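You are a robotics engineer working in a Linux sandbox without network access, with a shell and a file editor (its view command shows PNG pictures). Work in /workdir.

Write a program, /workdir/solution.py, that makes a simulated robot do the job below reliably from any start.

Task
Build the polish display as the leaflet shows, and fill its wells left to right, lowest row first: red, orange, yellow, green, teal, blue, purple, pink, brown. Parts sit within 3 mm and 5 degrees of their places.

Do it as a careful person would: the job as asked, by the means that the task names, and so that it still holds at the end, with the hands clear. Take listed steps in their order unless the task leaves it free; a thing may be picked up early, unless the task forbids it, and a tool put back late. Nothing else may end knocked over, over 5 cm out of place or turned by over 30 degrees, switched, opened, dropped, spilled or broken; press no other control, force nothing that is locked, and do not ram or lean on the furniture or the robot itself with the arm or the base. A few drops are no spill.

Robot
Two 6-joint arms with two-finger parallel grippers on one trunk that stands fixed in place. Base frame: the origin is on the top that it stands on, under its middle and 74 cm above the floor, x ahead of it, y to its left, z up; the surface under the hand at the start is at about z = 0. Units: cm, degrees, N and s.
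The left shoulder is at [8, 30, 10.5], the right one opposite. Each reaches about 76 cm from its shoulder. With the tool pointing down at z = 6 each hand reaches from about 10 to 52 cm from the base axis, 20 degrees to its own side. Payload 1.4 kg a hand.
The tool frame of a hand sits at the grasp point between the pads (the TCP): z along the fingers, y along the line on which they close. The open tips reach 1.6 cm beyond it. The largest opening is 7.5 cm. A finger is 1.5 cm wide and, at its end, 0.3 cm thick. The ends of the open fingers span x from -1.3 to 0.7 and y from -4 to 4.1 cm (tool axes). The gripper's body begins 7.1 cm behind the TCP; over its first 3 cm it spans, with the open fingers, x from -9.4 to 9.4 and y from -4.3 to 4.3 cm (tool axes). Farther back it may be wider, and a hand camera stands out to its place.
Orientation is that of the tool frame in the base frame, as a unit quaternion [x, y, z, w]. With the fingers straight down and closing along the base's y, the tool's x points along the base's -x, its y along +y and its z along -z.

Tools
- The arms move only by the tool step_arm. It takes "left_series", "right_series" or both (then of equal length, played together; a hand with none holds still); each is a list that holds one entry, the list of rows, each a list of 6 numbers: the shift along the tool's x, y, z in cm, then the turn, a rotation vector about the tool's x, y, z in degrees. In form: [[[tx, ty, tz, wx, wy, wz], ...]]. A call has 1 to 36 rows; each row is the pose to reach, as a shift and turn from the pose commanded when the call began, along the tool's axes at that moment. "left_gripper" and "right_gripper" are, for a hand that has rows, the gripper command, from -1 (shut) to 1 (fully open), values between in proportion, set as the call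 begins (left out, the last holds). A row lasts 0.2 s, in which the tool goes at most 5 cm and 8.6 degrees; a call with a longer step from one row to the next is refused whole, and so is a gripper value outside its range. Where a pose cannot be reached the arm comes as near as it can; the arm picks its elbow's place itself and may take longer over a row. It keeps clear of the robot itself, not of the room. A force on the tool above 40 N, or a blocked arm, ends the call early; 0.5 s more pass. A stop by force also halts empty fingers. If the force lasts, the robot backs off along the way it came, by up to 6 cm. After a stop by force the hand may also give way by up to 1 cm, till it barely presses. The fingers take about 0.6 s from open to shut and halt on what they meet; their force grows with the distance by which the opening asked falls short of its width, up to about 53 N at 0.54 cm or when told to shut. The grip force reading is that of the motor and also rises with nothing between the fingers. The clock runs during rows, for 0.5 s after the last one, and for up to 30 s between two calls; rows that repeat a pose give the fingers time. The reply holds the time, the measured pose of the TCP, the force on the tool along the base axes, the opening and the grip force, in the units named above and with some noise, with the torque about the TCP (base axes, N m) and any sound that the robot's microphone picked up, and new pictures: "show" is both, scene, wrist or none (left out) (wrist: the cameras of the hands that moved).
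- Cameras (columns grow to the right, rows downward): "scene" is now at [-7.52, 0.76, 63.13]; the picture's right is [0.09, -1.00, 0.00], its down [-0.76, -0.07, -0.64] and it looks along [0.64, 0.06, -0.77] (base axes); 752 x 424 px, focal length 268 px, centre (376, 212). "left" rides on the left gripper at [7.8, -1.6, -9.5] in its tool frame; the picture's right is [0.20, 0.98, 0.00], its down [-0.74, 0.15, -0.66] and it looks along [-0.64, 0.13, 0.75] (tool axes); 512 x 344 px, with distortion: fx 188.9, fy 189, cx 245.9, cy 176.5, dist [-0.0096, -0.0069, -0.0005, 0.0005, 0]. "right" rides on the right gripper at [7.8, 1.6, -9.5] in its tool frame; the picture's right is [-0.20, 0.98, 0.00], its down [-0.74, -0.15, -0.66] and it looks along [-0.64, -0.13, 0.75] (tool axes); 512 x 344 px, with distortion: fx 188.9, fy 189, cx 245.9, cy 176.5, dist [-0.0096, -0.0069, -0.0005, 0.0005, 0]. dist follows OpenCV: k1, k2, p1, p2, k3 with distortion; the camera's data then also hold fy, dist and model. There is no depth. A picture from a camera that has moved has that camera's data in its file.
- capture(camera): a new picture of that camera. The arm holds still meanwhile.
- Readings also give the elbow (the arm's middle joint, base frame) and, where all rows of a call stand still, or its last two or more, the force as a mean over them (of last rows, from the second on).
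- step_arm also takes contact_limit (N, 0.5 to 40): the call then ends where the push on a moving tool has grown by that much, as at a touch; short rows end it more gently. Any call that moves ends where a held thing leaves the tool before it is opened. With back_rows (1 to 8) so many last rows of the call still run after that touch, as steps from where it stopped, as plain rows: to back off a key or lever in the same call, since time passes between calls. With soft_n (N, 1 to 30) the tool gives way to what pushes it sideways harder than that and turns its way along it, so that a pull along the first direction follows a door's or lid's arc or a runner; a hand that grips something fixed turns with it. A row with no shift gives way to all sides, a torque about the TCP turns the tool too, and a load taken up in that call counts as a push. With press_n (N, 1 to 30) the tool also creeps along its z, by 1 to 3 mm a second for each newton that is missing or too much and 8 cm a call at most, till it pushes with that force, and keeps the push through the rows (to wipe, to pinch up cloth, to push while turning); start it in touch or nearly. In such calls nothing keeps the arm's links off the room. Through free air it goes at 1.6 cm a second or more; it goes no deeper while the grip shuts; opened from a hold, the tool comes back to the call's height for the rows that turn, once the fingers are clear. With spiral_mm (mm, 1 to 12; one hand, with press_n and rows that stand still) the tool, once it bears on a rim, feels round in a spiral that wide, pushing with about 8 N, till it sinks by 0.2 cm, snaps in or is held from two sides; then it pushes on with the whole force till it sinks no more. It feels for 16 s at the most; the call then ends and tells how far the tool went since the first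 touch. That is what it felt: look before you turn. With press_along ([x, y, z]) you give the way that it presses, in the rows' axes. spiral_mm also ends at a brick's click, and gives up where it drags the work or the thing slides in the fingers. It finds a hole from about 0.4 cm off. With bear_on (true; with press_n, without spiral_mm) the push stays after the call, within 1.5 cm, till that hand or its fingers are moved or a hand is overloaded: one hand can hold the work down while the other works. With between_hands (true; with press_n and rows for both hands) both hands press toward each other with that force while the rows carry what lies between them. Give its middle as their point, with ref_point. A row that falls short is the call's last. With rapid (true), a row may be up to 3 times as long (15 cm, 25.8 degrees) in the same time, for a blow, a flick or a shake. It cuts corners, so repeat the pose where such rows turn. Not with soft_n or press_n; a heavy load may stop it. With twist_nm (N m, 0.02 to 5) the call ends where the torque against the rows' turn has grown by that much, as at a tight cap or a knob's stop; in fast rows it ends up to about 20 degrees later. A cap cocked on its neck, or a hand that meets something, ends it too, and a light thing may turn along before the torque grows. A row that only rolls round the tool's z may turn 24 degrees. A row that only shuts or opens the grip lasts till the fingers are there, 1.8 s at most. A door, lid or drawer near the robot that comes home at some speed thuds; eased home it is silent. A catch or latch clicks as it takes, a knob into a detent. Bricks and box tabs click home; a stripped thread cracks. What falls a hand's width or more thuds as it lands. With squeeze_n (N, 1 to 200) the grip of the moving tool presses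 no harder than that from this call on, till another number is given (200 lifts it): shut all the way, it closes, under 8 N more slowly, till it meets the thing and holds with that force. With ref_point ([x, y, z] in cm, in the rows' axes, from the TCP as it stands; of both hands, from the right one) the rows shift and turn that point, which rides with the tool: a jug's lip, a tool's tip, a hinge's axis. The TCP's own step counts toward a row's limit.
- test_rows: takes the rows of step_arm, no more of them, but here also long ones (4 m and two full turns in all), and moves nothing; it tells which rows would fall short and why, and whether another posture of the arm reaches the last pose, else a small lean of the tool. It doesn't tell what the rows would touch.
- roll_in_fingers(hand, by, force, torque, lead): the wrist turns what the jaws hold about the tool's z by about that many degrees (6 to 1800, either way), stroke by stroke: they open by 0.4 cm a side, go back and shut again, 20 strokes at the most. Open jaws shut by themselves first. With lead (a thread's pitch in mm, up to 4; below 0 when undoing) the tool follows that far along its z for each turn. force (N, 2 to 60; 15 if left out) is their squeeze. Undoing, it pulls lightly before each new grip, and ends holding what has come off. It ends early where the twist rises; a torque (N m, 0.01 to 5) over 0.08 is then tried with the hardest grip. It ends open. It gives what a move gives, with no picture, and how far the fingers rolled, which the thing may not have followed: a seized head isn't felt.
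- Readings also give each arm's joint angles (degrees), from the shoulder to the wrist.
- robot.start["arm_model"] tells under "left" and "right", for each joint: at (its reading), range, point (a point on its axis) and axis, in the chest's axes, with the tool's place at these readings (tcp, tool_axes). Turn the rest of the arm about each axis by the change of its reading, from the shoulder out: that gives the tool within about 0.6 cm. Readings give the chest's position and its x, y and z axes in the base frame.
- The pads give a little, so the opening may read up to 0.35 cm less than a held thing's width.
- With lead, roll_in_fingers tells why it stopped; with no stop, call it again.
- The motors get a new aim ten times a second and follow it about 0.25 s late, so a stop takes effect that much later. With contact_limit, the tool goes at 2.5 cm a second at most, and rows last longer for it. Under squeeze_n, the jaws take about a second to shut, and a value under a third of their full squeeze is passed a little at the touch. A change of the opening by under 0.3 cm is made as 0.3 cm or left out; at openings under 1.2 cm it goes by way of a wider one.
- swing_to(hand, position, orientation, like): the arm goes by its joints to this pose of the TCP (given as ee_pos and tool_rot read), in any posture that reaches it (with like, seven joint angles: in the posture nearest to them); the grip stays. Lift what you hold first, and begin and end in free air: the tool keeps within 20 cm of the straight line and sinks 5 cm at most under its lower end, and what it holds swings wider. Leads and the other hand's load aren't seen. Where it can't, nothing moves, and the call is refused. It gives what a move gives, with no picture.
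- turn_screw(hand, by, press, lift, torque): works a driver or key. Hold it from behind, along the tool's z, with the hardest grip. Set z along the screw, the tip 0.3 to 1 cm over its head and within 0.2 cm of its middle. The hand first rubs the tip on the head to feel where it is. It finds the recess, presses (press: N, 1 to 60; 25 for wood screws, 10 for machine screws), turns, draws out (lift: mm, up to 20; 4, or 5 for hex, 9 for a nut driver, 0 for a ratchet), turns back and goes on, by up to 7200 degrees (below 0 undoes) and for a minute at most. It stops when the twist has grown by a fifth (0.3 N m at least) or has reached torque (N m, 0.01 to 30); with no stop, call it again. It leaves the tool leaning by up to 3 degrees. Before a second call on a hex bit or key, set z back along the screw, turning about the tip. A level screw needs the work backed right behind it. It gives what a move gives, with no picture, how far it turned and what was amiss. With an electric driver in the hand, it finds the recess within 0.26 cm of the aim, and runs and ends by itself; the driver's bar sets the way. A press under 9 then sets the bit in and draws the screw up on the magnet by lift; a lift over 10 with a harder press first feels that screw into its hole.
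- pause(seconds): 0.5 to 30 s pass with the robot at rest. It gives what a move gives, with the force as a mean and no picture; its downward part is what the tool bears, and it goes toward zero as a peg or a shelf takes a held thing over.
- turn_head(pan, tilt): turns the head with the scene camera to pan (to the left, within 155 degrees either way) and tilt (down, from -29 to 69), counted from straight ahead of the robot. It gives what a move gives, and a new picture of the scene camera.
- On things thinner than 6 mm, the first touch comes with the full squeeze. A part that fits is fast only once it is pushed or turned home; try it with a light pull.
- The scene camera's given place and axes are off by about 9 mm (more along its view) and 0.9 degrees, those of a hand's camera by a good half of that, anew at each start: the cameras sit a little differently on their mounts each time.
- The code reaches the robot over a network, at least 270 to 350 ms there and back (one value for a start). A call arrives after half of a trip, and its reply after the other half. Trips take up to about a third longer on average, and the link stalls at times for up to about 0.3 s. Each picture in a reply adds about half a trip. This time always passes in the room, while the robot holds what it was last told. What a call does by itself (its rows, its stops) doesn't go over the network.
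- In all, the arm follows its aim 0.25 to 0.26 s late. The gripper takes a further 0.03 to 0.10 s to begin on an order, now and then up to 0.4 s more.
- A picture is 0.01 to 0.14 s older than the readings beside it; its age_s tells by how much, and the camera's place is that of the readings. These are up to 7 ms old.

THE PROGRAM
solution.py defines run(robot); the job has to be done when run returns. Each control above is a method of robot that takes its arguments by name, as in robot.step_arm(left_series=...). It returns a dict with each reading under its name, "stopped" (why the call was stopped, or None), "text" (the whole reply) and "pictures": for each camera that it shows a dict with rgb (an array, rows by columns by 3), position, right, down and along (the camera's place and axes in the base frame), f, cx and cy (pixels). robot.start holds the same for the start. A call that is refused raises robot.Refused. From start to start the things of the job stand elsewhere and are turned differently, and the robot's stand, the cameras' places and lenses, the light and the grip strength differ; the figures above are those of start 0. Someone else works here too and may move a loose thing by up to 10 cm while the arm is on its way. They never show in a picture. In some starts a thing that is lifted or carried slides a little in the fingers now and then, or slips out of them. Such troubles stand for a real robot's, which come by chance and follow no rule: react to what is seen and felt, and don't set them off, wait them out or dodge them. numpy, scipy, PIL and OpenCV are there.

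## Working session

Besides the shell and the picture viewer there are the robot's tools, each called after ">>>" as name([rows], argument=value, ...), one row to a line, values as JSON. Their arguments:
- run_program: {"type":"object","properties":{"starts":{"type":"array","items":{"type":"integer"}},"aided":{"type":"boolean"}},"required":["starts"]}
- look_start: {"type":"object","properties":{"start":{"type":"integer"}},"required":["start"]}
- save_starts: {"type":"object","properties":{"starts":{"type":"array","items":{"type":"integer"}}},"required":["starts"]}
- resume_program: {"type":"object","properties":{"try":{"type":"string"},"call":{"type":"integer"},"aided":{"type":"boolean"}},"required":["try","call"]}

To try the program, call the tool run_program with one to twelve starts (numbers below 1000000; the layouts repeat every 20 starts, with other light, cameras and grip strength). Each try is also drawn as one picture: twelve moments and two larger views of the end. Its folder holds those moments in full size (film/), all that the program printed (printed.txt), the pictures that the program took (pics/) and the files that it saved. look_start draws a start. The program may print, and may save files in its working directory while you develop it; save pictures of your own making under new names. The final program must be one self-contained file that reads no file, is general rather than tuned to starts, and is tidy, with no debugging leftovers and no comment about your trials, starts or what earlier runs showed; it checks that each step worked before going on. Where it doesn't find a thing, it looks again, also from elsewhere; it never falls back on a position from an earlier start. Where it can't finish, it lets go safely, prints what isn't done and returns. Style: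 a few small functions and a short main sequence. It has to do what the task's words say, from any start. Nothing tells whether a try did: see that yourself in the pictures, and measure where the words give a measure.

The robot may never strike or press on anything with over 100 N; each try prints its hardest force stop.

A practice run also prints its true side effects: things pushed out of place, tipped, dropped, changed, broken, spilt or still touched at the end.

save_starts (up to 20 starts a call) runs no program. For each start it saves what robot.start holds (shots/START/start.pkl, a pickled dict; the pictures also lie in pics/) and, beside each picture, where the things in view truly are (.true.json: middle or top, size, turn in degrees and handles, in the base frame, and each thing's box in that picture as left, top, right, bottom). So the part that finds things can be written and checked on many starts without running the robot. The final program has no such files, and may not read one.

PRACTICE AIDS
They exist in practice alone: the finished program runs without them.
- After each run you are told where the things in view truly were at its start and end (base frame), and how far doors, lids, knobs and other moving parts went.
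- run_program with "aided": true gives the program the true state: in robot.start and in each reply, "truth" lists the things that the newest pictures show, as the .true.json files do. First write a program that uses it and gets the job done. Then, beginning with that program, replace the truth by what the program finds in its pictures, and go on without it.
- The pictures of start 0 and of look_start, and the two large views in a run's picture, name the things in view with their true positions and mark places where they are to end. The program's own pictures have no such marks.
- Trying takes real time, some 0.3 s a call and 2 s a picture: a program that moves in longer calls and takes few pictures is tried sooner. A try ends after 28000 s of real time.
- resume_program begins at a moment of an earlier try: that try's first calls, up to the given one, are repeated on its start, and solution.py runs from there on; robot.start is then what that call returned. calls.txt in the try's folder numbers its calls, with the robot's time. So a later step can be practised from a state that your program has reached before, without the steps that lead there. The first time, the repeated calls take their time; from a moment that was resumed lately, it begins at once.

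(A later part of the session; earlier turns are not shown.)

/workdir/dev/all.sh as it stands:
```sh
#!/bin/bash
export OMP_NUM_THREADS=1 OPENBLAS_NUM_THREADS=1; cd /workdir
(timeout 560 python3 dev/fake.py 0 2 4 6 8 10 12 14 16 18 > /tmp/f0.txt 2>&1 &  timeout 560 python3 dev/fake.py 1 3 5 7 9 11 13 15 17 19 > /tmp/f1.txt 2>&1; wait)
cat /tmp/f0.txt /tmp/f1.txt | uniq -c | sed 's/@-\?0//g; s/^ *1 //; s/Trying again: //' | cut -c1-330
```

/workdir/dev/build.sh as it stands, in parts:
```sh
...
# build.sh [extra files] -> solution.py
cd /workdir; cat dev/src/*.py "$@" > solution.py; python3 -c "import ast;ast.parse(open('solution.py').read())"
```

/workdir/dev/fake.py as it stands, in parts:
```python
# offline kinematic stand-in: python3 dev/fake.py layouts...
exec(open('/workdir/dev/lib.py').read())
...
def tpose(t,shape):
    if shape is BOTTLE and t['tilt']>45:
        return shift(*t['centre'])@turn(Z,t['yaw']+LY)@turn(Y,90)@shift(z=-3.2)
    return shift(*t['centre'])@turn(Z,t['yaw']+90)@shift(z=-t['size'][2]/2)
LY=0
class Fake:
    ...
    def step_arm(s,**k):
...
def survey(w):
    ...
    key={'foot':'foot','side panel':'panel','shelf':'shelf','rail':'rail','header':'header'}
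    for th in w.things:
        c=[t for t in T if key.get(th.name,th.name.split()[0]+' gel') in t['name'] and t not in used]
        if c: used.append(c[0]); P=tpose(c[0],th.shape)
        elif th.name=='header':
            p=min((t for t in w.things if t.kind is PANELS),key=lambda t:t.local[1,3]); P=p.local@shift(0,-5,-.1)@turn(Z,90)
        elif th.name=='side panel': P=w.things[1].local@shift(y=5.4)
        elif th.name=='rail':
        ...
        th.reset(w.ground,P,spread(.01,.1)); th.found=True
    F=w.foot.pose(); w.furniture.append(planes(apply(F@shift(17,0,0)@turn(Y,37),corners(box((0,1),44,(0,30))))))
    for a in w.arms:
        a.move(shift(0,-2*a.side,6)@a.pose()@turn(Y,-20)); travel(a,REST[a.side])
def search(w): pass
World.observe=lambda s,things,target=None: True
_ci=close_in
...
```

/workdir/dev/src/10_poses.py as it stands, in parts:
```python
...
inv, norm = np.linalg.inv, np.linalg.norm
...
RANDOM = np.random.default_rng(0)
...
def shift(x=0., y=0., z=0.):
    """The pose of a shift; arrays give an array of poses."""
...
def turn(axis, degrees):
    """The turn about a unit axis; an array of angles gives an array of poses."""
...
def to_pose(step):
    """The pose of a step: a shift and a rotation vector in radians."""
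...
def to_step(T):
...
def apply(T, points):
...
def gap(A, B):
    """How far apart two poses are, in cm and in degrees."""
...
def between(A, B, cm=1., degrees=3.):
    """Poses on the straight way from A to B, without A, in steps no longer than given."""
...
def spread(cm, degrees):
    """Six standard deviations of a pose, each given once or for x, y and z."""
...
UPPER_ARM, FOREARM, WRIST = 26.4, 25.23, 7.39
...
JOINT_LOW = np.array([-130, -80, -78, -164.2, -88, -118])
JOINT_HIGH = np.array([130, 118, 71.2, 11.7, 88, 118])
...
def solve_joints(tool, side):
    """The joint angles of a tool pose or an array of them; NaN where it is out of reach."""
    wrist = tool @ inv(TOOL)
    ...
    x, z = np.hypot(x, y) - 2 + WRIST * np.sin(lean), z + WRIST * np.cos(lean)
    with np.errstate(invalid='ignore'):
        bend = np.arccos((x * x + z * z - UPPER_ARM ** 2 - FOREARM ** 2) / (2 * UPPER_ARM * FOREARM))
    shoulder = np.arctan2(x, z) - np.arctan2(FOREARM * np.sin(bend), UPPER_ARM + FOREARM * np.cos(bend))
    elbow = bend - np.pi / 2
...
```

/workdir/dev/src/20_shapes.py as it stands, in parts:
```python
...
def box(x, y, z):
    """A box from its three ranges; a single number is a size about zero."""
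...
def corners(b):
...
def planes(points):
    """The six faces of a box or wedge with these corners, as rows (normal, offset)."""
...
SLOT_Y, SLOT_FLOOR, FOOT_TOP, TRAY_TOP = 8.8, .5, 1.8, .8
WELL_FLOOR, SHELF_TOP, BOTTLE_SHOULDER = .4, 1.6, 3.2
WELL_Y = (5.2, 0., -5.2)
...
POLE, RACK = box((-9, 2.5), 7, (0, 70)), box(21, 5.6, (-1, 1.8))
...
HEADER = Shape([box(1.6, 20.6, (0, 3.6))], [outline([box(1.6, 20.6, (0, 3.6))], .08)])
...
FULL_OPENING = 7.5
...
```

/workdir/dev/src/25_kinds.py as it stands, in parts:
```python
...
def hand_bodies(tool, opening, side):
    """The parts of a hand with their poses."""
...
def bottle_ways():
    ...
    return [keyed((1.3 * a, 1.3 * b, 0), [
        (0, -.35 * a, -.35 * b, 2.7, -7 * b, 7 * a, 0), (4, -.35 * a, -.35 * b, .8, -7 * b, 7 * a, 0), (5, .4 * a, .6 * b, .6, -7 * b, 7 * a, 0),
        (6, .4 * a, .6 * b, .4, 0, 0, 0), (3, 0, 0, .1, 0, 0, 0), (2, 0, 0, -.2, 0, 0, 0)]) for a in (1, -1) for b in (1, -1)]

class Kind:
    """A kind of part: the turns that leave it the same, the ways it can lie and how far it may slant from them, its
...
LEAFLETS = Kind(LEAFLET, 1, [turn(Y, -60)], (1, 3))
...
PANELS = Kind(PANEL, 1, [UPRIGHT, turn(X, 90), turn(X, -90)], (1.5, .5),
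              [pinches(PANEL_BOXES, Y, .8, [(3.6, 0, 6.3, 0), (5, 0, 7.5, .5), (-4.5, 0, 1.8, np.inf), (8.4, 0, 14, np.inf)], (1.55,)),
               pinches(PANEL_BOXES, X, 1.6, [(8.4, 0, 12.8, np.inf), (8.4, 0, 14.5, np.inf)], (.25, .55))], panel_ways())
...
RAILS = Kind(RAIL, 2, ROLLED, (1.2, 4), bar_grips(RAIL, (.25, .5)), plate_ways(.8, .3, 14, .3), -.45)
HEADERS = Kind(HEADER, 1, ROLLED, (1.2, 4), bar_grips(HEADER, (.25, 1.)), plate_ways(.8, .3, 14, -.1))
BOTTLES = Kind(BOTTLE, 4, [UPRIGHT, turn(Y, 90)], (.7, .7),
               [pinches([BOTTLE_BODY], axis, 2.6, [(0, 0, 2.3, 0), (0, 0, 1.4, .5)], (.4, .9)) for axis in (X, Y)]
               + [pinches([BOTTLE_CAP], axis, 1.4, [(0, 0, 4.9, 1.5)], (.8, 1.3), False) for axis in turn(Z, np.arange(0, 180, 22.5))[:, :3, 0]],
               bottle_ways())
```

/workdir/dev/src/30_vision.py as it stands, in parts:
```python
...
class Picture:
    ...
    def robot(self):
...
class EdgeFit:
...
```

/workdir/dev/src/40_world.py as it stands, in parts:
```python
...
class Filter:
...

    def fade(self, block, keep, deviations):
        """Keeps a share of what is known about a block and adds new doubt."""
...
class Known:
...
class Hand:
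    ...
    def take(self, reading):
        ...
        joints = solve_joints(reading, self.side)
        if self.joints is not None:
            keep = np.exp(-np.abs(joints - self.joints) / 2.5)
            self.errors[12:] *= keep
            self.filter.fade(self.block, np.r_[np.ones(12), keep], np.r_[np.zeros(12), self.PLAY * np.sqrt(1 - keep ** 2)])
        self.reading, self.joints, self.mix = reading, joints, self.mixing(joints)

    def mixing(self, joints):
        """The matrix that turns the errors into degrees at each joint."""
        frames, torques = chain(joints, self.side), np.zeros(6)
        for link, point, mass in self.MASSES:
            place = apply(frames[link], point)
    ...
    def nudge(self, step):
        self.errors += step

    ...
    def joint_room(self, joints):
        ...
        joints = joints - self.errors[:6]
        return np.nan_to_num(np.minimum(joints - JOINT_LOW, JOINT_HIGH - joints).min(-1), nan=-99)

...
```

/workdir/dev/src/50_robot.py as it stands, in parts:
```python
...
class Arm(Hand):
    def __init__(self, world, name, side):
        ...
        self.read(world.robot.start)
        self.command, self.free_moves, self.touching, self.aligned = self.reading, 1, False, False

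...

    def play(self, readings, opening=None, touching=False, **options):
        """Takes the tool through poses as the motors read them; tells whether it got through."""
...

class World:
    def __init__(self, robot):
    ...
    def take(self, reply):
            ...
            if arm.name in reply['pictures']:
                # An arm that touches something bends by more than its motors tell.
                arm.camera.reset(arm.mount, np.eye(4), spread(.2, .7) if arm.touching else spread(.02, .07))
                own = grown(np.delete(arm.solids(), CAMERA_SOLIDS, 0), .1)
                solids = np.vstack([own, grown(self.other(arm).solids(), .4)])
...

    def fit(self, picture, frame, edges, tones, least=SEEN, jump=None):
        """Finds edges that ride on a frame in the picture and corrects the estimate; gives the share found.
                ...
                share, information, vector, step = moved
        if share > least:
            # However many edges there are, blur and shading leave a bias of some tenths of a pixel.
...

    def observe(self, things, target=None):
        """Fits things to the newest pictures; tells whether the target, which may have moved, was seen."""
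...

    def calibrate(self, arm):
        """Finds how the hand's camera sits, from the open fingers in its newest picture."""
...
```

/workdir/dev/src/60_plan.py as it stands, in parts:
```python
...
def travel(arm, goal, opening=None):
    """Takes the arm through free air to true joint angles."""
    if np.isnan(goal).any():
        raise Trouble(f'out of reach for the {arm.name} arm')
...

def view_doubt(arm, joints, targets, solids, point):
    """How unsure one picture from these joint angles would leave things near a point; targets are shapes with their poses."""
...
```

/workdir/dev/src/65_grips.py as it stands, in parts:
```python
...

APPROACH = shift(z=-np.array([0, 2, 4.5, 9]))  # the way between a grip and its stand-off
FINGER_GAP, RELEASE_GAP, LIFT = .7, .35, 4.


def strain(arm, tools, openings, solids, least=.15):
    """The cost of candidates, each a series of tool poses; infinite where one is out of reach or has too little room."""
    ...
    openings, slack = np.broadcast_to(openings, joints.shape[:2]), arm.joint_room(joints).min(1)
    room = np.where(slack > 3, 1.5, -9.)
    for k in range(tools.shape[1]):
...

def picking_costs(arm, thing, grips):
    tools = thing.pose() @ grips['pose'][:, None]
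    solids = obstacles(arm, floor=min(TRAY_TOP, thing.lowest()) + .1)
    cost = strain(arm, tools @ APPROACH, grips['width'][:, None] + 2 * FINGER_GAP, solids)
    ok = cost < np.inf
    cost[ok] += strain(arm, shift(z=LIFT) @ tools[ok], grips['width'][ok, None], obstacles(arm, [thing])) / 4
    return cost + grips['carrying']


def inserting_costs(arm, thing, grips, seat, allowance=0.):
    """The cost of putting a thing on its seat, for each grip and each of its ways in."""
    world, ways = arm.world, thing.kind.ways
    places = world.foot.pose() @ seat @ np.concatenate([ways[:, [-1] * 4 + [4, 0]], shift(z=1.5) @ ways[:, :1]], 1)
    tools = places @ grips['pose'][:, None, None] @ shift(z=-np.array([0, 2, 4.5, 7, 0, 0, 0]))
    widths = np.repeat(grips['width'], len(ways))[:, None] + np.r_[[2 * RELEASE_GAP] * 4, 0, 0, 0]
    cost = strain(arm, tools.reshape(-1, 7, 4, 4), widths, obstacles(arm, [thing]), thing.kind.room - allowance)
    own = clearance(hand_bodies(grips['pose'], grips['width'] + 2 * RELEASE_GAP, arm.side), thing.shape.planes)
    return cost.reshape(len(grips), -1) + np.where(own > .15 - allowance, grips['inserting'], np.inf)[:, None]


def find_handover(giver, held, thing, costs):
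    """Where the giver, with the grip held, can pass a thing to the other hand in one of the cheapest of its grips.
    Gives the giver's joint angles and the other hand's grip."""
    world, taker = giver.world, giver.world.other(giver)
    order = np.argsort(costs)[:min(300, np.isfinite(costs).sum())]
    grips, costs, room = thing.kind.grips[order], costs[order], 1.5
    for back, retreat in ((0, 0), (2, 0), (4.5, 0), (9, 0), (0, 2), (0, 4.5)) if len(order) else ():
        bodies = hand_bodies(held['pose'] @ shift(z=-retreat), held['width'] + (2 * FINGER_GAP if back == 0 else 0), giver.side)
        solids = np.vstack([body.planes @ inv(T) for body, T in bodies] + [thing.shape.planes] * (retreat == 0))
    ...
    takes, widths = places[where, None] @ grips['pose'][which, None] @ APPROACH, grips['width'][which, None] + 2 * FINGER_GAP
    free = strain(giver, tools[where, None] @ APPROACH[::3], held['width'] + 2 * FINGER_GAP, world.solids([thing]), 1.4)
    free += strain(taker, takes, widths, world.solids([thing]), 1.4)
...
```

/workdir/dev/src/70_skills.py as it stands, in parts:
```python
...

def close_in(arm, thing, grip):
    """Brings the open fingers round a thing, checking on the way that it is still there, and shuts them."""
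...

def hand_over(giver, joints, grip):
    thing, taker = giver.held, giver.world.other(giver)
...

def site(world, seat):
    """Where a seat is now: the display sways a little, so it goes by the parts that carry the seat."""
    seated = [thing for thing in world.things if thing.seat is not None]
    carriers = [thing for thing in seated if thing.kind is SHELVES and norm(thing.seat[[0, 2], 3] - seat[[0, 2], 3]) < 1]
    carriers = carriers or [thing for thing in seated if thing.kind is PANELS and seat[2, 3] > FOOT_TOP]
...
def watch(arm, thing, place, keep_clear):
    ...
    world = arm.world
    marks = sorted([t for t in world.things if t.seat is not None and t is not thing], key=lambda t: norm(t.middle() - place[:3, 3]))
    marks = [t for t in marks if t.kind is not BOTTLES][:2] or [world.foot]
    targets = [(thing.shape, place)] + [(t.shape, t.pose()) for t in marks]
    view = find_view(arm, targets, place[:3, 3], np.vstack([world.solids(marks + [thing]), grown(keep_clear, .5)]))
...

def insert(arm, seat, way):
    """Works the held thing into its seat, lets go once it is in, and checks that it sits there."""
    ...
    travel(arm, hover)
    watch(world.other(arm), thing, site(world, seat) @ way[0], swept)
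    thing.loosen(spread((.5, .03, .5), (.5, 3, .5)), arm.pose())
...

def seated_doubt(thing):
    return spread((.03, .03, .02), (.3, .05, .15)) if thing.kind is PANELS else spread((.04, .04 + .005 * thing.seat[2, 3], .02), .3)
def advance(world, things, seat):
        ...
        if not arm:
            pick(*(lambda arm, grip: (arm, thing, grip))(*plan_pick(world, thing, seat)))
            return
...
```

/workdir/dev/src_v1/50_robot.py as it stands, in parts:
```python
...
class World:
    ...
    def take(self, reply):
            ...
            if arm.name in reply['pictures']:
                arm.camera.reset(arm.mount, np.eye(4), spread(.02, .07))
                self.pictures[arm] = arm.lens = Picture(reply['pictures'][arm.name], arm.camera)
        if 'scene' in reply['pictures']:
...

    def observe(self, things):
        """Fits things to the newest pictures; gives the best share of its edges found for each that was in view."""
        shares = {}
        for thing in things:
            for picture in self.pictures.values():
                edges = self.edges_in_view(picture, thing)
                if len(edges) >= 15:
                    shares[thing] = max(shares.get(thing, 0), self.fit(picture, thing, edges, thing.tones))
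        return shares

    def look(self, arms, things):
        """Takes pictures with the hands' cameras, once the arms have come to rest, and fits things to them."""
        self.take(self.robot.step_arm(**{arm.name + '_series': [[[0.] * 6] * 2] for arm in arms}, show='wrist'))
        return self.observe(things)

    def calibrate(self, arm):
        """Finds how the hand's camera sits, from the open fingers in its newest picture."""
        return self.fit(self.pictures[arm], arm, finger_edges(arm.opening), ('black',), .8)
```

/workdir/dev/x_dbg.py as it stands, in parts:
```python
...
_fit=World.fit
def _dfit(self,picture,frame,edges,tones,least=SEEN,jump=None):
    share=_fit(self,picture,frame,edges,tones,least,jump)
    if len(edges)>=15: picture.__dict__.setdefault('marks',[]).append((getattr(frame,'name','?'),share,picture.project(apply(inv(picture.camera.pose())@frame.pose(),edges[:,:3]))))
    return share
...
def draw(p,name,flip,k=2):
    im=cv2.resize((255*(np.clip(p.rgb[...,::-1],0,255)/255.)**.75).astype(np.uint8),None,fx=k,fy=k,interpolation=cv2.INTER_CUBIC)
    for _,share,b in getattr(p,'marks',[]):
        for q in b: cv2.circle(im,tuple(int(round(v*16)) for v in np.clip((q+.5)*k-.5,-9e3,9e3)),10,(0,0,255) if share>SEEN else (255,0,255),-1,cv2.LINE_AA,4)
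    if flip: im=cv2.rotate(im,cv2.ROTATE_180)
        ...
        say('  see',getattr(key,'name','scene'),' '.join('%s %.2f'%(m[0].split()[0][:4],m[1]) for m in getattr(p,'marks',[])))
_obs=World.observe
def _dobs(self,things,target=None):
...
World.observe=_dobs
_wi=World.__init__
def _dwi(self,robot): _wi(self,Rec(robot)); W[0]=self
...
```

View /workdir/pics/b.png

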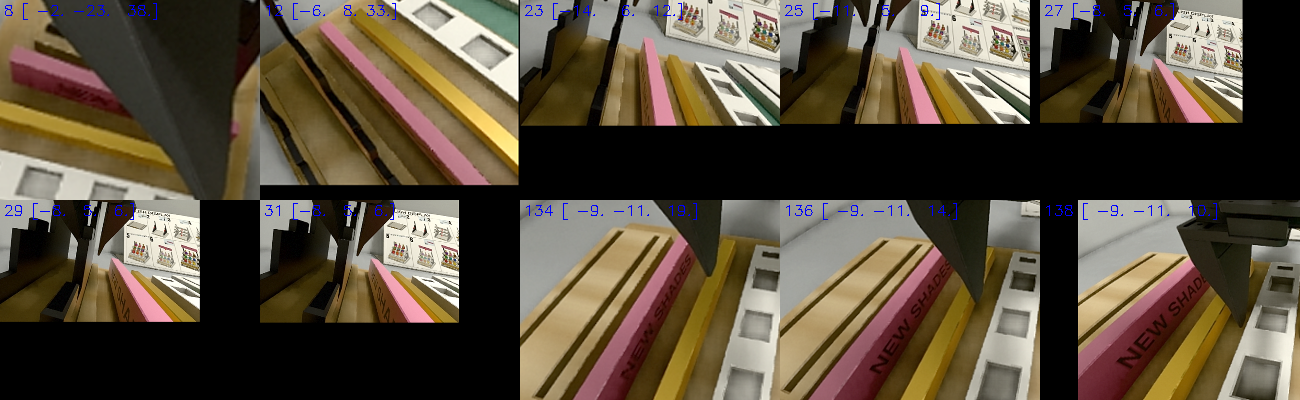

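View /workdir/pics/a.png

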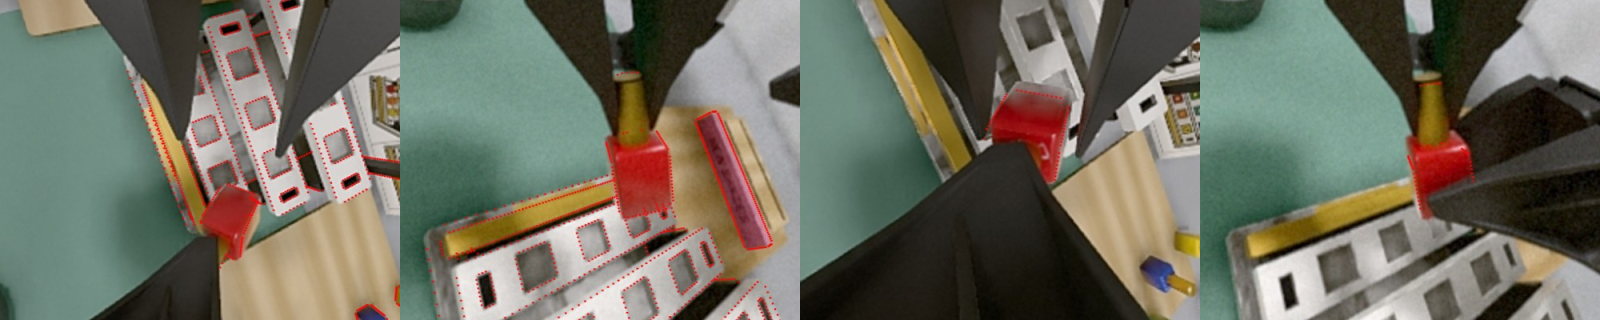

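```bash
cd /workdir
python3 - <<'E'
def sub(p,*pairs):
    p='dev/src/'+p; s=open(p).read()
    for a,b in pairs:
        assert a in s,(p,a); s=s.replace(a,b)
    open(p,'w').write(s)
sub('10_poses.py',('''an array of them; NaN where it is out of reach."""''','''an array of them; the arm is straight where it is out of reach."""'''),
('''    with np.errstate(invalid='ignore'):
        bend = np.arccos((x * x + z * z - UPPER_ARM ** 2 - FOREARM ** 2) / (2 * UPPER_ARM * FOREARM))
''','''    bend = np.arccos(np.clip((x * x + z * z - UPPER_ARM ** 2 - FOREARM ** 2) / (2 * UPPER_ARM * FOREARM), -1, 1))
'''))
sub('20_shapes.py',("WELL_FLOOR, SHELF_TOP, BOTTLE_SHOULDER = .4,","WELL_FLOOR, SHELF_TOP, BOTTLE_SHOULDER = .6,"))
sub('25_kinds.py',("HEADERS = Kind(HEADER, 1,","HEADERS = Kind(HEADER, 2,"),
('''        (0, -.35 * a, -.35 * b, 2.7, -7 * b, 7 * a, 0), (4, -.35 * a, -.35 * b, .8, -7 * b, 7 * a, 0), (5, .4 * a, .6 * b, .6, -7 * b, 7 * a, 0),
        (6, .4 * a, .6 * b, .4, 0, 0, 0), (3, 0, 0, .1, 0, 0, 0), (2, 0, 0, -.2, 0, 0, 0)])''',
'''        (0, -.35 * a, -.35 * b, 2.3, -7 * b, 7 * a, 0), (4, -.35 * a, -.35 * b, .6, -7 * b, 7 * a, 0), (5, .4 * a, .6 * b, .4, -7 * b, 7 * a, 0),
        (6, .4 * a, .6 * b, .2, 0, 0, 0), (3, 0, 0, 0, 0, 0, 0), (2, 0, 0, -.2, 0, 0, 0)])'''),
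("(0, 0, 1.4, .5)], (.4, .9))","(0, 0, 1.4, .5)], (0, .4, .9))"))
sub('40_world.py',('''    def fade(self''','''    def save(self):
        return self.covariance.copy(), [dict(vars(owner)) for owner, _ in self.blocks]

    def restore(self, saved):
        self.covariance = saved[0].copy()
        for (owner, _), state in zip(self.blocks, saved[1]):
            vars(owner).update(state)

    def fade(self'''),
('''        if self.joints is not None:
            keep = np.exp(-np.abs(joints - self.joints) / 2.5)
            self.errors[12:] *= keep
            self.filter.fade(self.block, np.r_[np.ones(12), keep], np.r_[np.zeros(12), self.PLAY * np.sqrt(1 - keep ** 2)])
        self.reading, self.joints, self.mix = reading, joints, self.mixing(joints)
''','''        if self.joints is not None:
            self.shake(np.exp(-np.abs(joints - self.joints) / 2.5))
        self.reading, self.joints, self.mix = reading, joints, self.mixing(joints)

    def shake(self, keep, size=1):
        """Keeps a share of the play in each joint and draws the rest anew, in a multiple of its usual size."""
        keep = np.r_[np.ones(12), keep]
        self.errors = self.errors * keep
        self.filter.fade(self.block, keep, np.r_[np.zeros(12), self.PLAY * size] * np.sqrt(1 - keep ** 2))
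'''),
("        self.errors += step","        self.errors = self.errors + step"),
("return np.nan_to_num(np.minimum(joints - JOINT_LOW, JOINT_HIGH - joints).min(-1), nan=-99)","return np.minimum(joints - JOINT_LOW, JOINT_HIGH - joints).min(-1)"))
s=open('dev/src/50_robot.py').read()
a=s.index("    def play(self"); b=s.index("class World:")
s=s[:a]+'''    def step(self, readings, pressing, options):
        """One call of step_arm through poses as the motors read them; tells whether it got through."""
        rows, held = [(to_step(inv(self.command) @ T) / spread(1, 1)).tolist() for T in readings], self.held
        reply = self.world.take(self.world.robot.step_arm(**{self.name + '_series': [rows]}, **options))
        through = not reply['stopped'] and gap(readings[-1], self.reading)[0] < 1.5
        if pressing or self.pressing:
            # An arm that presses on something bends by more than its motors tell.
            self.shake(np.zeros(6), 4 if pressing else 1)
        moved, self.command, self.pressing = readings[-1] is not self.command, readings[-1], pressing
        if not through:
            self.command, self.free_moves = self.reading, 0
        elif moved and not pressing:
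            # The tool comes to rest a little off its command, and differently each time.
            self.free_moves += 1
            self.command = self.command @ to_pose(to_step(inv(self.command) @ self.reading) * max(.2, 1 / self.free_moves))
        if held and not self.held:
            raise Trouble(f'the {held.name} slipped out of the fingers')
        return through

    def play(self, joints, pressing=False, **options):
        """Takes the arm through true joint angles; tells whether it got through."""
        keys = [self.command, *self.readings_at(joints)]
        readings = [T for pair in zip(keys, keys[1:]) for T in between(*pair, 4.5, 8)]
        return all(self.step(readings[first:first + 36], pressing, options) for first in range(0, len(readings), 36))

    def follow(self, tools, **options):
        """Takes the tool through true poses."""
        return self.play(self.solve(np.array(tools)), **options)

    def move(self, tool, **options):
        """Takes the tool straight to a true pose."""
        return self.follow(between(self.pose(), tool), **options)

    def gripper(self, opening):
        return {self.name + '_gripper': float(np.clip(2 * opening / FULL_OPENING - 1, -1, 1))}

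    def set_opening(self, opening):
        self.step([self.command] * 2, self.pressing, self.gripper(opening))


'''+s[b:]
a=s.index("    def fit(self"); b=s.index("        if share > least:")
s=s[:a]+'''    def fit(self, picture, frame, edges, tones, least=SEEN):
        """Finds edges that ride on a frame in the picture and corrects the estimate; gives the share found."""
        if len(edges) < 15:
            return 0
        guess, derivative, covariance = self.filter.relation(frame, picture.camera)
        share, information, vector, _ = EdgeFit(picture, edges, tones, guess, covariance).best()
'''+s[b:]
a=s.index("    def observe(self"); b=s.index("    def calibrate(")
s=s[:a]+'''    def observe(self, things):
        """Fits things to the newest pictures, those that show most clearly first."""
        for picture in self.pictures.values():
            views = [(thing, self.edges_in_view(picture, thing)) for thing in things if thing.found and thing.kind is not LEAFLETS]
            for thing, edges in sorted(views, key=lambda view: -len(view[1]) * (view[0] is not self.foot)):
                self.fit(picture, thing, edges, thing.tones)

    def match(self, thing):
        """Fits one thing to the newest pictures; gives the share of its edges found, and how many should show."""
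        views = sorted(((picture, self.edges_in_view(picture, thing)) for picture in self.pictures.values()), key=lambda view: -len(view[1]))
        count = sum(len(edges) for _, edges in views)
        return sum(self.fit(picture, thing, edges, thing.tones) * len(edges) for picture, edges in views) / (count + 8), count

    def track(self, thing):
        """Like match(), for a thing that may have been pushed aside or have slid in the fingers."""
        before = self.filter.save()
        share, count = self.match(thing)
        if share < .7:
            unmoved = self.filter.save()
            self.filter.restore(before)
            if thing.parent in self.arms:
                thing.loosen(spread((.7, .03, .7), (.5, 8, .5)), thing.parent.pose())
            else:
                thing.loosen(spread((1.5, 1.5, .02), (0, 0, 8)), shift(*thing.middle()))
            self.match(thing)
            moved = self.match(thing)
            if moved[0] > max(share + .15, .55):
                return moved
            self.filter.restore(unmoved)
        return share, count

    def look(self, arms, things, target=None):
        """Takes pictures with the hands' cameras, once the arms have come to rest, fits things to them and tracks a target."""
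        self.take(self.robot.step_arm(**{arm.name + '_series': [[[0.] * 6] * 2] for arm in arms}, show='wrist'))
        self.observe([thing for thing in things if thing is not target])
        return target and self.track(target)

'''+s[b:]
s=s.replace('''                # An arm that touches something bends by more than its motors tell.
                arm.camera.reset(arm.mount, np.eye(4), spread(.2, .7) if arm.touching else spread(.02, .07))
''','''                arm.camera.reset(arm.mount, np.eye(4), spread(.02, .07))
''').replace("self.free_moves, self.touching,","self.free_moves, self.pressing,")
open('dev/src/50_robot.py','w').write(s)
s=open('dev/src/60_plan.py').read()
a=s.index("    if np.isnan(goal).any():"); b=s.index("def view_doubt")
s=s[:a]+'''    if arm.joint_room(goal) < 0:
        raise Trouble(f'out of reach for the {arm.name} arm')
    widest = max(arm.opening, opening or 0)
    route = find_route(arm, goal, widest, 2.5) or find_route(arm, goal, widest, 1.2)
    if not route:
        raise Trouble(f'no free way for the {arm.name} arm')
    for a, b in zip(route, route[1:]):
        share = np.linspace(0, 1, len(sweep(arm, a, b, 3.)) + int(np.abs(b - a).max() / 10) + 1)[1:, None]
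        if not arm.play(a + (b - a) * (share + share * share * (3 - 2 * share)) / 2, **arm.gripper(opening) if opening else {}):
            raise Trouble(f'the {arm.name} arm was stopped on its way')


'''+s[b:]
open('dev/src/60_plan.py','w').write(s)
E
```

```text
(no output)
```

```bash
cd /workdir && python3 - <<'E'
s=open('dev/src/65_grips.py').read()
def rep(a,b):
    global s
    assert a in s,a; s=s.replace(a,b)
rep('''APPROACH = shift(z=-np.array([0, 2, 4.5, 9]))  # the way between a grip and its stand-off
FINGER_GAP, RELEASE_GAP, LIFT = .7, .35, 4.
''','''APPROACH = shift(z=-np.array([0, 2, 3.5, 6, 9]))  # the way between a grip and its stand-off
FINGER_GAP, RELEASE_GAP = .7, .35


def within_reach(arm, series, needed):
    """Series of tool poses, each cut short, after the needed ones, where the arm reaches no farther."""
    for k in range(needed, series.shape[-3]):
        reached = arm.joint_room(arm.solve(series[..., k, :, :])) > 5
        series[..., k, :, :] = np.where(reached[..., None, None], series[..., k, :, :], series[..., k - 1, :, :])
    return series


def approach(arm, tools):
    return within_reach(arm, tools[..., None, :, :] @ APPROACH, 3)


def lift(arm, tools, heights=(2.6, 4)):
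    return within_reach(arm, shift(z=np.array(heights)) @ tools[..., None, :, :], 1)
''')
a=s.index("def picking_costs"); b=s.index("def find_handover")
s=s[:a]+'''def picking_costs(arm, thing, grips):
    tools, openings = thing.pose() @ grips['pose'], grips['width'] + 2 * FINGER_GAP
    way = approach(arm, tools)
    cost = strain(arm, way, openings[:, None], obstacles(arm, floor=min(TRAY_TOP, thing.lowest()) + .1))
    ok = cost < np.inf
    cost[ok] += strain(arm, lift(arm, tools[ok]), grips['width'][ok, None], obstacles(arm, [thing])) / 4
    # Better a long approach, and fingers that stay above the trays.
    cost -= 3 * clearance(hand_bodies(tools, openings, arm.side), planes(corners(box(400, 400, (-9, TRAY_TOP))))[None], .4)
    return cost + 3 - .2 * norm(way[:, -1, :3, 3] - tools[:, :3, 3], axis=1) + grips['carrying']


def inserting_costs(arm, thing, grips, seat, allowance=0.):
    """The cost of putting a thing on its seat, for each grip and each of its ways in."""
    own = clearance(hand_bodies(grips['pose'], grips['width'] + 2 * RELEASE_GAP, arm.side), thing.shape.planes)
    ways = arm.world.foot.pose() @ seat @ thing.kind.ways
    cost = np.full((len(grips), len(ways)), np.inf)
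    grip, way = np.nonzero(np.tile((own > .15 - allowance) & (grips['inserting'] < np.inf), (len(ways), 1)).T)
    for k in range(0, ways.shape[1], 3):
        reached = arm.joint_room(arm.solve(ways[way, k] @ grips['pose'][grip])) > 3 - 10 * allowance
        grip, way = grip[reached], way[reached]
    first, dipped, last = (ways[way, k] @ grips['pose'][grip] for k in (0, 4, -1))
    tools = np.concatenate([approach(arm, last), dipped[:, None], lift(arm, first, (0, 1.5))], 1)
    widths = grips['width'][grip, None] + np.r_[[2 * RELEASE_GAP] * len(APPROACH), 0, 0, 0]
    cost[grip, way] = strain(arm, tools, widths, obstacles(arm, [thing]), thing.kind.room - allowance, 3 - 10 * allowance)
    return cost + grips['inserting'][:, None]


'''+s[b:]
rep("def strain(arm, tools, openings, solids, least=.15):","def strain(arm, tools, openings, solids, least=.15, degrees=3.):")
rep("np.where(slack > 3, 1.5, -9.)","np.where(slack > degrees, 1.5, -9.)")
rep("APPROACH[::3]","APPROACH[::4]")
open('dev/src/65_grips.py','w').write(s)

s=open('dev/src/70_skills.py').read()
a=s.index("def close_in"); b=s.index("def hand_over")
s=s[:a]+'''def creep(arm, tool, thing):
    """Takes the open hand straight to a pose at a thing, if the way is free, and stops at a touch."""
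    joints = arm.solve(np.array(between(arm.pose(), tool)))
    solids = surroundings(arm, min(TRAY_TOP, thing.lowest()))
    room = room_at(arm, np.vstack([arm.true_joints(), joints]), solids, arm.opening)
    if arm.joint_room(joints).min() < 0 or room.min() < min(room[0], 0) - .1:
        raise Trouble(f'that grip no longer fits the {thing.name}')
    if not arm.play(joints, contact_limit=12):
        raise Trouble(f'the fingers met something at the {thing.name}')


def close_in(arm, thing, grip):
    """Brings the open fingers round a thing, checking on the way that it is still there, and shuts them."""
    world, way = arm.world, arm.solve(approach(arm, thing.pose() @ grip['pose']))
    is_held = thing.parent in world.arms
    make_way(world.other(arm), np.vstack([arm.solids(joints) for joints in way[::4]]))
    travel(arm, way[-1], grip['width'] + 2 * FINGER_GAP)
    stand_off = arm.pose()
    try:
        for step in range(5):
            share, count = world.look(world.arms if is_held else [arm], [] if step else world.things, thing)
            if share < .35 and count > 30 and not is_held:
                thing.found = False
                raise Trouble(f'the {thing.name} is not where it was')
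            tool = thing.pose() @ grip['pose']
            if step == 4 or gap(arm.pose(), tool)[0] < .15:
                break
            creep(arm, tool @ APPROACH[0 if step else 2], thing)
        arm.set_opening(0)
        if not -.45 < arm.opening - grip['width'] < .25:
            arm.set_opening(max(arm.opening, grip['width']) + 2 * FINGER_GAP)
            raise Trouble(f'the fingers missed the {thing.name}')
    except Trouble:
        arm.move(stand_off)
        raise


def pick(thing, arm, grip):
    close_in(arm, thing, grip)
    if thing.kind is PANELS and thing.pose()[2, 2] > .9 and not thing.handled:
        arm.world.furniture.append(planes(apply(thing.pose(), corners(RACK))))
    arm.hold(thing, grip)
    if not arm.move(lift(arm, arm.pose())[-1]):
        raise Trouble(f'the {thing.name} is stuck')


'''+s[b:]
a=s.index("def insert("); b=s.index("def seated_doubt")
s=s[:a]+'''def line_up(arm, seat, way):
    """Brings the held thing to the beginning of a way into a seat, under the eyes of both hands."""
    world, thing = arm.world, arm.held
    first, dipped, last = site(world, seat) @ way[[0, 4, -1]]
    hover = arm.solve(lift(arm, first @ inv(thing.local), (0, 1.5))[-1])
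    swept = np.vstack([arm.solids(hover), arm.solids(arm.solve(last @ inv(thing.local)))])
    make_way(world.other(arm), np.vstack([swept, thing.shape.planes @ inv(first)]))
    travel(arm, hover)
    watch(world.other(arm), thing, dipped, np.vstack([swept, thing.shape.planes @ inv(first)]) if 0 else swept)
    thing.loosen(spread((.2, .03, .2), (.5, 2, .5)), arm.pose())
    for step in range(5):
        world.look(world.arms, display(world), thing)
        tool = site(world, seat) @ way[0] @ inv(thing.local)
        if step == 4 or step and gap(arm.pose(), tool)[0] < .13:
            break
        arm.move(tool)


def insert(arm, seat, way):
    """Works the held thing into its seat, and lets go once it is in."""
    world, thing = arm.world, arm.held
    line_up(arm, seat, way)
    nudge = shift(*RANDOM.normal(size=2) * min(.1, .05 * thing.misses))
    arm.follow(site(world, seat) @ nudge @ way[1:] @ inv(thing.local), pressing=True, contact_limit=25)
    for part in display(world)[1:]:
        part.loosen(spread((0, .1, 0), (.5, 0, 0)) if part.kind is PANELS else spread((0, .15, 0), 0))
    thing.loosen(spread((.15, .03, .15), (1, 2.5, 1)), arm.pose())
    world.look(world.arms, display(world), thing)
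    sideways, upward, _ = misfit(world, thing, seat)
    if sideways > .35 or upward > .7:
        arm.move(shift(z=3.5) @ arm.pose())
        raise Trouble(f'the {thing.name} did not go in')
    arm.release()
    arm.set_opening(arm.grip['width'] + 2 * RELEASE_GAP)
    arm.move(approach(arm, arm.pose())[-1])
    for part in display(world)[1:]:
        part.reset(world.foot, part.seat, seated_doubt(part))
    confirm(world, thing, seat)


def confirm(world, thing, seat):
    """Checks that a thing sits on its seat, and takes it to be there from now on."""
    thing.reset(world.foot, seat, spread(.2, 1.5))
    for arm in (None, *world.arms):
        if arm:
            watch(arm, thing, thing.pose(), world.other(arm).solids())
        seen = world.look(world.arms, display(world), thing)[0] > SEEN
        sideways, upward, degrees = misfit(world, thing, seat)
        if seen and max(sideways, upward) < .28 and degrees < 4:
            thing.seat = seat
            return thing.reset(world.foot, seat, seated_doubt(thing))
    thing.attach(world.ground)
    thing.found = seen
    raise Trouble(f'the {thing.name} does not sit right')


'''+s[b:]
s=s.replace(", np.vstack([swept, thing.shape.planes @ inv(first)]) if 0 else swept)",", swept)")
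s=s.replace("pick(*(lambda arm, grip: (arm, thing, grip))(*plan_pick(world, thing, seat)))","pick(thing, *plan_pick(world, thing, seat))")
s=s.replace('''def site(world, seat):''','''def display(world):
    """The foot and the parts on it, but for the bottles."""
    return [world.foot] + [thing for thing in world.things if thing.seat is not None and thing.kind is not BOTTLES]


def site(world, seat):''')
s=s.replace('''    seated = [thing for thing in world.things if thing.seat is not None]
''','''    seated = display(world)[1:]
''')
s=s.replace('''    marks = sorted([t for t in world.things if t.seat is not None and t is not thing], key=lambda t: norm(t.middle() - place[:3, 3]))
    marks = [t for t in marks if t.kind is not BOTTLES][:2] or [world.foot]
''','''    marks = sorted(display(world)[1:], key=lambda part: norm(part.middle() - place[:3, 3]))[:2] or [world.foot]
''')
open('dev/src/70_skills.py','w').write(s)

s=open('dev/fake.py').read()
s=s.replace("turn(Z,t['yaw']+LY)","turn(Z,t['yaw']+RANDOM.choice([0,90,180,270]))")
s=s.replace("    for th in w.things:\n        c=","    for th in w.things:\n        if th.kind is LEAFLETS: continue\n        c=")
s=s.replace("w.things[1].local@shift(y=5.4)","w.things[2].local@shift(y=5.4)")
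s=s.replace("w.furniture.append(planes(apply(F@shift(17,0,0)@turn(Y,37),corners(box((0,1),44,(0,30))))))","L=w.things[0]; L.reset(w.ground,F@shift(25,-2,13.3)@turn(Y,-60),spread(0,0)); L.found=True")
s=s.replace("def search(w): pass","def search(w,x): pass")
s=s.replace("World.observe=lambda s,things,target=None: True","World.observe=lambda s,things: None\nWorld.track=lambda s,t:(1,100)")
open('dev/fake.py','w').write(s)

s=open('dev/x_dbg.py').read()
s=s.replace("def _dfit(self,picture,frame,edges,tones,least=SEEN,jump=None):\n    share=_fit(self,picture,frame,edges,tones,least,jump)","def _dfit(self,picture,frame,edges,tones,least=SEEN):\n    share=_fit(self,picture,frame,edges,tones,least)")
s=s.replace("    if len(edges)>=15: picture.__dict__.setdefault('marks',[]).append((getattr(frame,'name','?'),share,picture.project(apply(inv(picture.camera.pose())@frame.pose(),edges[:,:3]))))",
"    if len(edges)>=15: picture.__dict__.setdefault('marks',[]).append((getattr(frame,'name','?'),share,frame,edges))")
s=s.replace("    for _,share,b in getattr(p,'marks',[]):\n","    for _,share,frame,edges in {m[2]:m for m in getattr(p,'marks',[])}.values():\n        b=p.project(apply(inv(p.camera.pose())@frame.pose(),edges[:,:3]))\n")
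a=s.index("_obs=World.observe"); b=s.index("_wi=World")
s=s[:a]+'''_look=World.look
def _dlook(self,arms,things,target=None):
    r=_look(self,arms,things,target); dump(self)
    if target: say('   target',target.name,np.round(r,2),tru(target))
    return r
World.look=_dlook
'''+s[b:]
open('dev/x_dbg.py','w').write(s)
E
dev/all.sh
```

```text
0 16s 374 calls 188 pics sid:L0.8/45 sid:L0.8/45 she:R4.2/15 she:R4.2/30@1 she:L4.2/15 rai:L1.6/0 red:Rc1.4/30 ora:R2.6/15 yel:R2.6/30@-1 gre:Rc1.4/45 tea:L2.6/15 blu:R2.6/15 pur:R2.6/60>Lc1.4/45 pin:L2.6/45@1 bro:L2.6/45 hea:L1.6/0@6>R1.6/60@-4
2 18s 394 calls 200 pics sid:L0.8/45 sid:L0.8/45 she:R4.2/15 she:R4.2/30@1 she:L4.2/0@3>R1.6/90@-3>L4.2/30@1 rai:L1.6/15 red:R2.6/105>Lc1.4/30 ora:R2.6/15 yel:R2.6/30 gre:R2.6/30 tea:L2.6/30 blu:R2.6/45 pur:Rc1.4/45 pin:Rc1.4/45 bro:Rc1.4/45 hea:L1.6/30@3>R1.6/60@-4
missing brown bottle
4 18s 370 calls 188 pics sid:L0.8/45 sid:L0.8/45 she:R4.2/15 she:R4.2/15 she:L4.2/30@1 rai:L1.6/15 red:R2.6/30 ora:R2.6/15 yel:R2.6/15 gre:R2.6/30 tea:L2.6/30 blu:R2.6/15 pur:R2.6/120>Lc1.4/45@1 pin:Rc1.4/45 bro:L2.6/45@1 hea:L1.6/0@6>R1.6/60@-4
missing brown bottle
6 18s 386 calls 188 pics sid:L0.8/45 sid:L0.8/45 she:R4.2/15 she:R4.2/15 she:L4.2/15 rai:L1.6/15 red:R2.6/30 ora:R2.6/15 yel:R2.6/105>Lc1.4/30 gre:R2.6/30@1 tea:L2.6/30 blu:R2.6/15 pur:Rc1.4/45 pin:L2.6/30@1 bro:L2.6/45@1 hea:L1.6/15@-7>R1.6/60@4
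8 19s 399 calls 200 pics sid:L0.8/45 sid:L0.8/45 she:R4.2/15 she:R4.2/30@1 she:L4.2/15 rai:L1.6/0 red:R2.6/105>L2.6/15 ora:R2.6/105>Lc1.4/0 yel:R2.6/15 gre:R2.6/30 tea:R2.6/30 blu:R2.6/30 pur:R2.6/105>Lc1.4/45@1 pin:L2.6/45 bro:L2.6/45@-1 hea:L1.6/0@6>R1.6/60@-4
      5 no free way for the left arm.
10 9s 134 calls 66 pics sid:L0.8/45 sid:L0.8/45 she:L4.2/15 she:L4.2/15 she:L4.2/15 FAIL the rail is not in its place
12 19s 442 calls 218 pics sid:L0.8/45 sid:L0.8/45 she:R4.2/15 she:R4.2/15 she:L4.2/0>R1.6/90@-6>L4.2/15 rai:L1.6/0 red:R2.6/15 ora:Rc1.4/60 yel:Rc1.4/60>L2.6/135@-1>R2.6/15 gre:R2.6/30@1 tea:L2.6/15 blu:R2.6/30@1 pur:R2.6/105>Lc1.4/45@1 pin:L2.6/45@1 bro:L2.6/120>R2.6/45@-1 hea:L1.6/0@6>R1.6/60@-4
14 17s 376 calls 188 pics sid:L0.8/45 sid:L0.8/45 she:R4.2/15 she:R4.2/30@1 she:L4.2/15 rai:L1.6/0 red:R2.6/30 ora:R2.6/30@-1 yel:R2.6/30 gre:Rc1.4/45 tea:L2.6/45 blu:Rc1.4/45 pur:R2.6/135>L2.6/30@1 pin:R2.6/75 bro:L2.6/45 hea:L1.6/30@3>R1.6/60@-4
16 18s 376 calls 188 pics sid:L0.8/45 sid:L0.8/45 she:R4.2/15 she:R4.2/15 she:L4.2/15 rai:L1.6/15 red:R2.6/30 ora:R2.6/90>Lc1.4/30 yel:R2.6/15 gre:R2.6/45 tea:R2.6/30@1 blu:R2.6/15 pur:R2.6/45 pin:L2.6/45@1 bro:L2.6/45 hea:L1.6/30@3>R1.6/60@-4
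      7 no grip fits the red bottle.
18 10s 139 calls 66 pics sid:L0.8/45 sid:L0.8/45 she:R4.2/15 she:R4.2/30@1 she:L4.2/15 rai:L1.6/0 FAIL the red bottle is not in its place
      7 no grip fits the header.
1 77s 346 calls 177 pics sid:L0.8/45 sid:L0.8/45 she:R4.2/30@1 she:L4.2/15 she:L4.2/15 rai:L1.6/0 red:R2.6/105>Lc1.4/30 ora:R2.6/30 yel:R2.6/15 gre:R2.6/105>Lc1.4/30 tea:L2.6/30 blu:Rc1.4/45 pur:Lc1.4/60@1 pin:L2.6/45@1 bro:L2.6/45@1 FAIL the header is not in its place
3 18s 384 calls 194 pics sid:L0.8/45 sid:L0.8/45 she:R4.2/30@1 she:L4.2/15 she:L4.2/30@1 rai:L1.6/0 red:L2.6/30@1 ora:R2.6/30 yel:R2.6/30 gre:Rc1.4/30>L2.6/75 tea:L2.6/45 blu:Rc1.4/45 pur:R2.6/90>L2.6/30@-1 pin:L2.6/30@1 bro:L2.6/45 hea:L1.6/30@3>R1.6/60@-4
      2 that grip no longer fits the shelf.
5 14s 383 calls 190 pics sid:L0.8/45 sid:L0.8/45 she:R4.2/0 she:R4.2/15 she:L4.2/30@2 rai:L1.6/0 red:R2.6/15 ora:R2.6/15 yel:R2.6/105>L2.6/15 gre:R2.6/75 tea:L2.6/30 blu:R2.6/30 pur:Rc1.4/45 pin:Rc1.4/45 bro:Lc1.4/60@1 hea:L1.6/30@3>R1.6/60@-4
7 16s 376 calls 188 pics sid:L0.8/45 sid:L0.8/45 she:R4.2/15 she:R4.2/30@-1 she:L4.2/15 rai:L1.6/0 red:R2.6/30 ora:R2.6/30 yel:R2.6/75>Lc1.4/15 gre:Rc1.4/45 tea:L2.6/30@1 blu:Rc1.4/45 pur:Lc1.4/60@1 pin:L2.6/30@1 bro:Lc1.4/45 hea:L1.6/30@3>R1.6/60@-4
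      7 no grip fits the red bottle.
9 9s 136 calls 66 pics sid:L0.8/45 sid:L0.8/45 she:R4.2/30@1 she:L4.2/15 she:L4.2/15 rai:L1.6/0 FAIL the red bottle is not in its place
11 17s 370 calls 188 pics sid:L0.8/45 sid:L0.8/45 she:R4.2/30@1 she:R4.2/30@1 she:L4.2/15 rai:L1.6/0 red:R2.6/30 ora:R2.6/30 yel:R2.6/30 gre:R2.6/45>Lc1.4/75 tea:R2.6/45 blu:Rc1.4/45 pur:L2.6/45@1 pin:L2.6/30 bro:L2.6/45 hea:L1.6/30@3>R1.6/60@-4
13 21s 394 calls 200 pics sid:L0.8/45 sid:L0.8/45 she:R4.2/30@1 she:R4.2/30@1 she:L4.2/30@1 rai:L1.6/0 red:R2.6/30 ora:R2.6/30 yel:R2.6/105>Lc1.4/30 gre:R2.6/105>Lc1.4/30 tea:L2.6/30 blu:Rc1.4/45 pur:Rc1.4/30>L2.6/75 pin:L2.6/45@1 bro:L2.6/30@-1 hea:L1.6/30@3>R1.6/60@-4
15 18s 373 calls 182 pics sid:L0.8/45 sid:L0.8/45 she:R4.2/15 she:R4.2/15 she:L4.2/15 rai:L1.6/15 red:R2.6/30 ora:R2.6/15 yel:R2.6/15 gre:R2.6/30 tea:R2.6/60 blu:R2.6/30 pur:Rc1.4/45 pin:L2.6/45@1 bro:L2.6/45 hea:L1.6/30@3>R1.6/60@-4
      7 no grip fits the header.
17 75s 340 calls 171 pics sid:L0.8/45 sid:L0.8/45 she:R4.2/30@1 she:L4.2/15 she:L4.2/30@1 rai:L1.6/15 red:L2.6/45@1 ora:R2.6/30 yel:R2.6/75>L2.6/15 gre:Rc1.4/45 tea:L2.6/30@1 blu:R2.6/30@-1 pur:Lc1.4/60@-1 pin:L2.6/45@1 bro:L2.6/45 FAIL the header is not in its place
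19 15s 374 calls 188 pics sid:L0.8/45 sid:L0.8/45 she:R4.2/30@-1 she:R4.2/30@1 she:L4.2/30@1 rai:L1.6/0 red:R2.6/30 ora:R2.6/30 yel:R2.6/30 gre:Rc1.4/45 tea:R2.6/75 blu:R2.6/30 pur:R2.6/90>L2.6/30@-1 pin:L2.6/45@1 bro:L2.6/45@1 hea:L1.6/30@3>R1.6/60@-4
```

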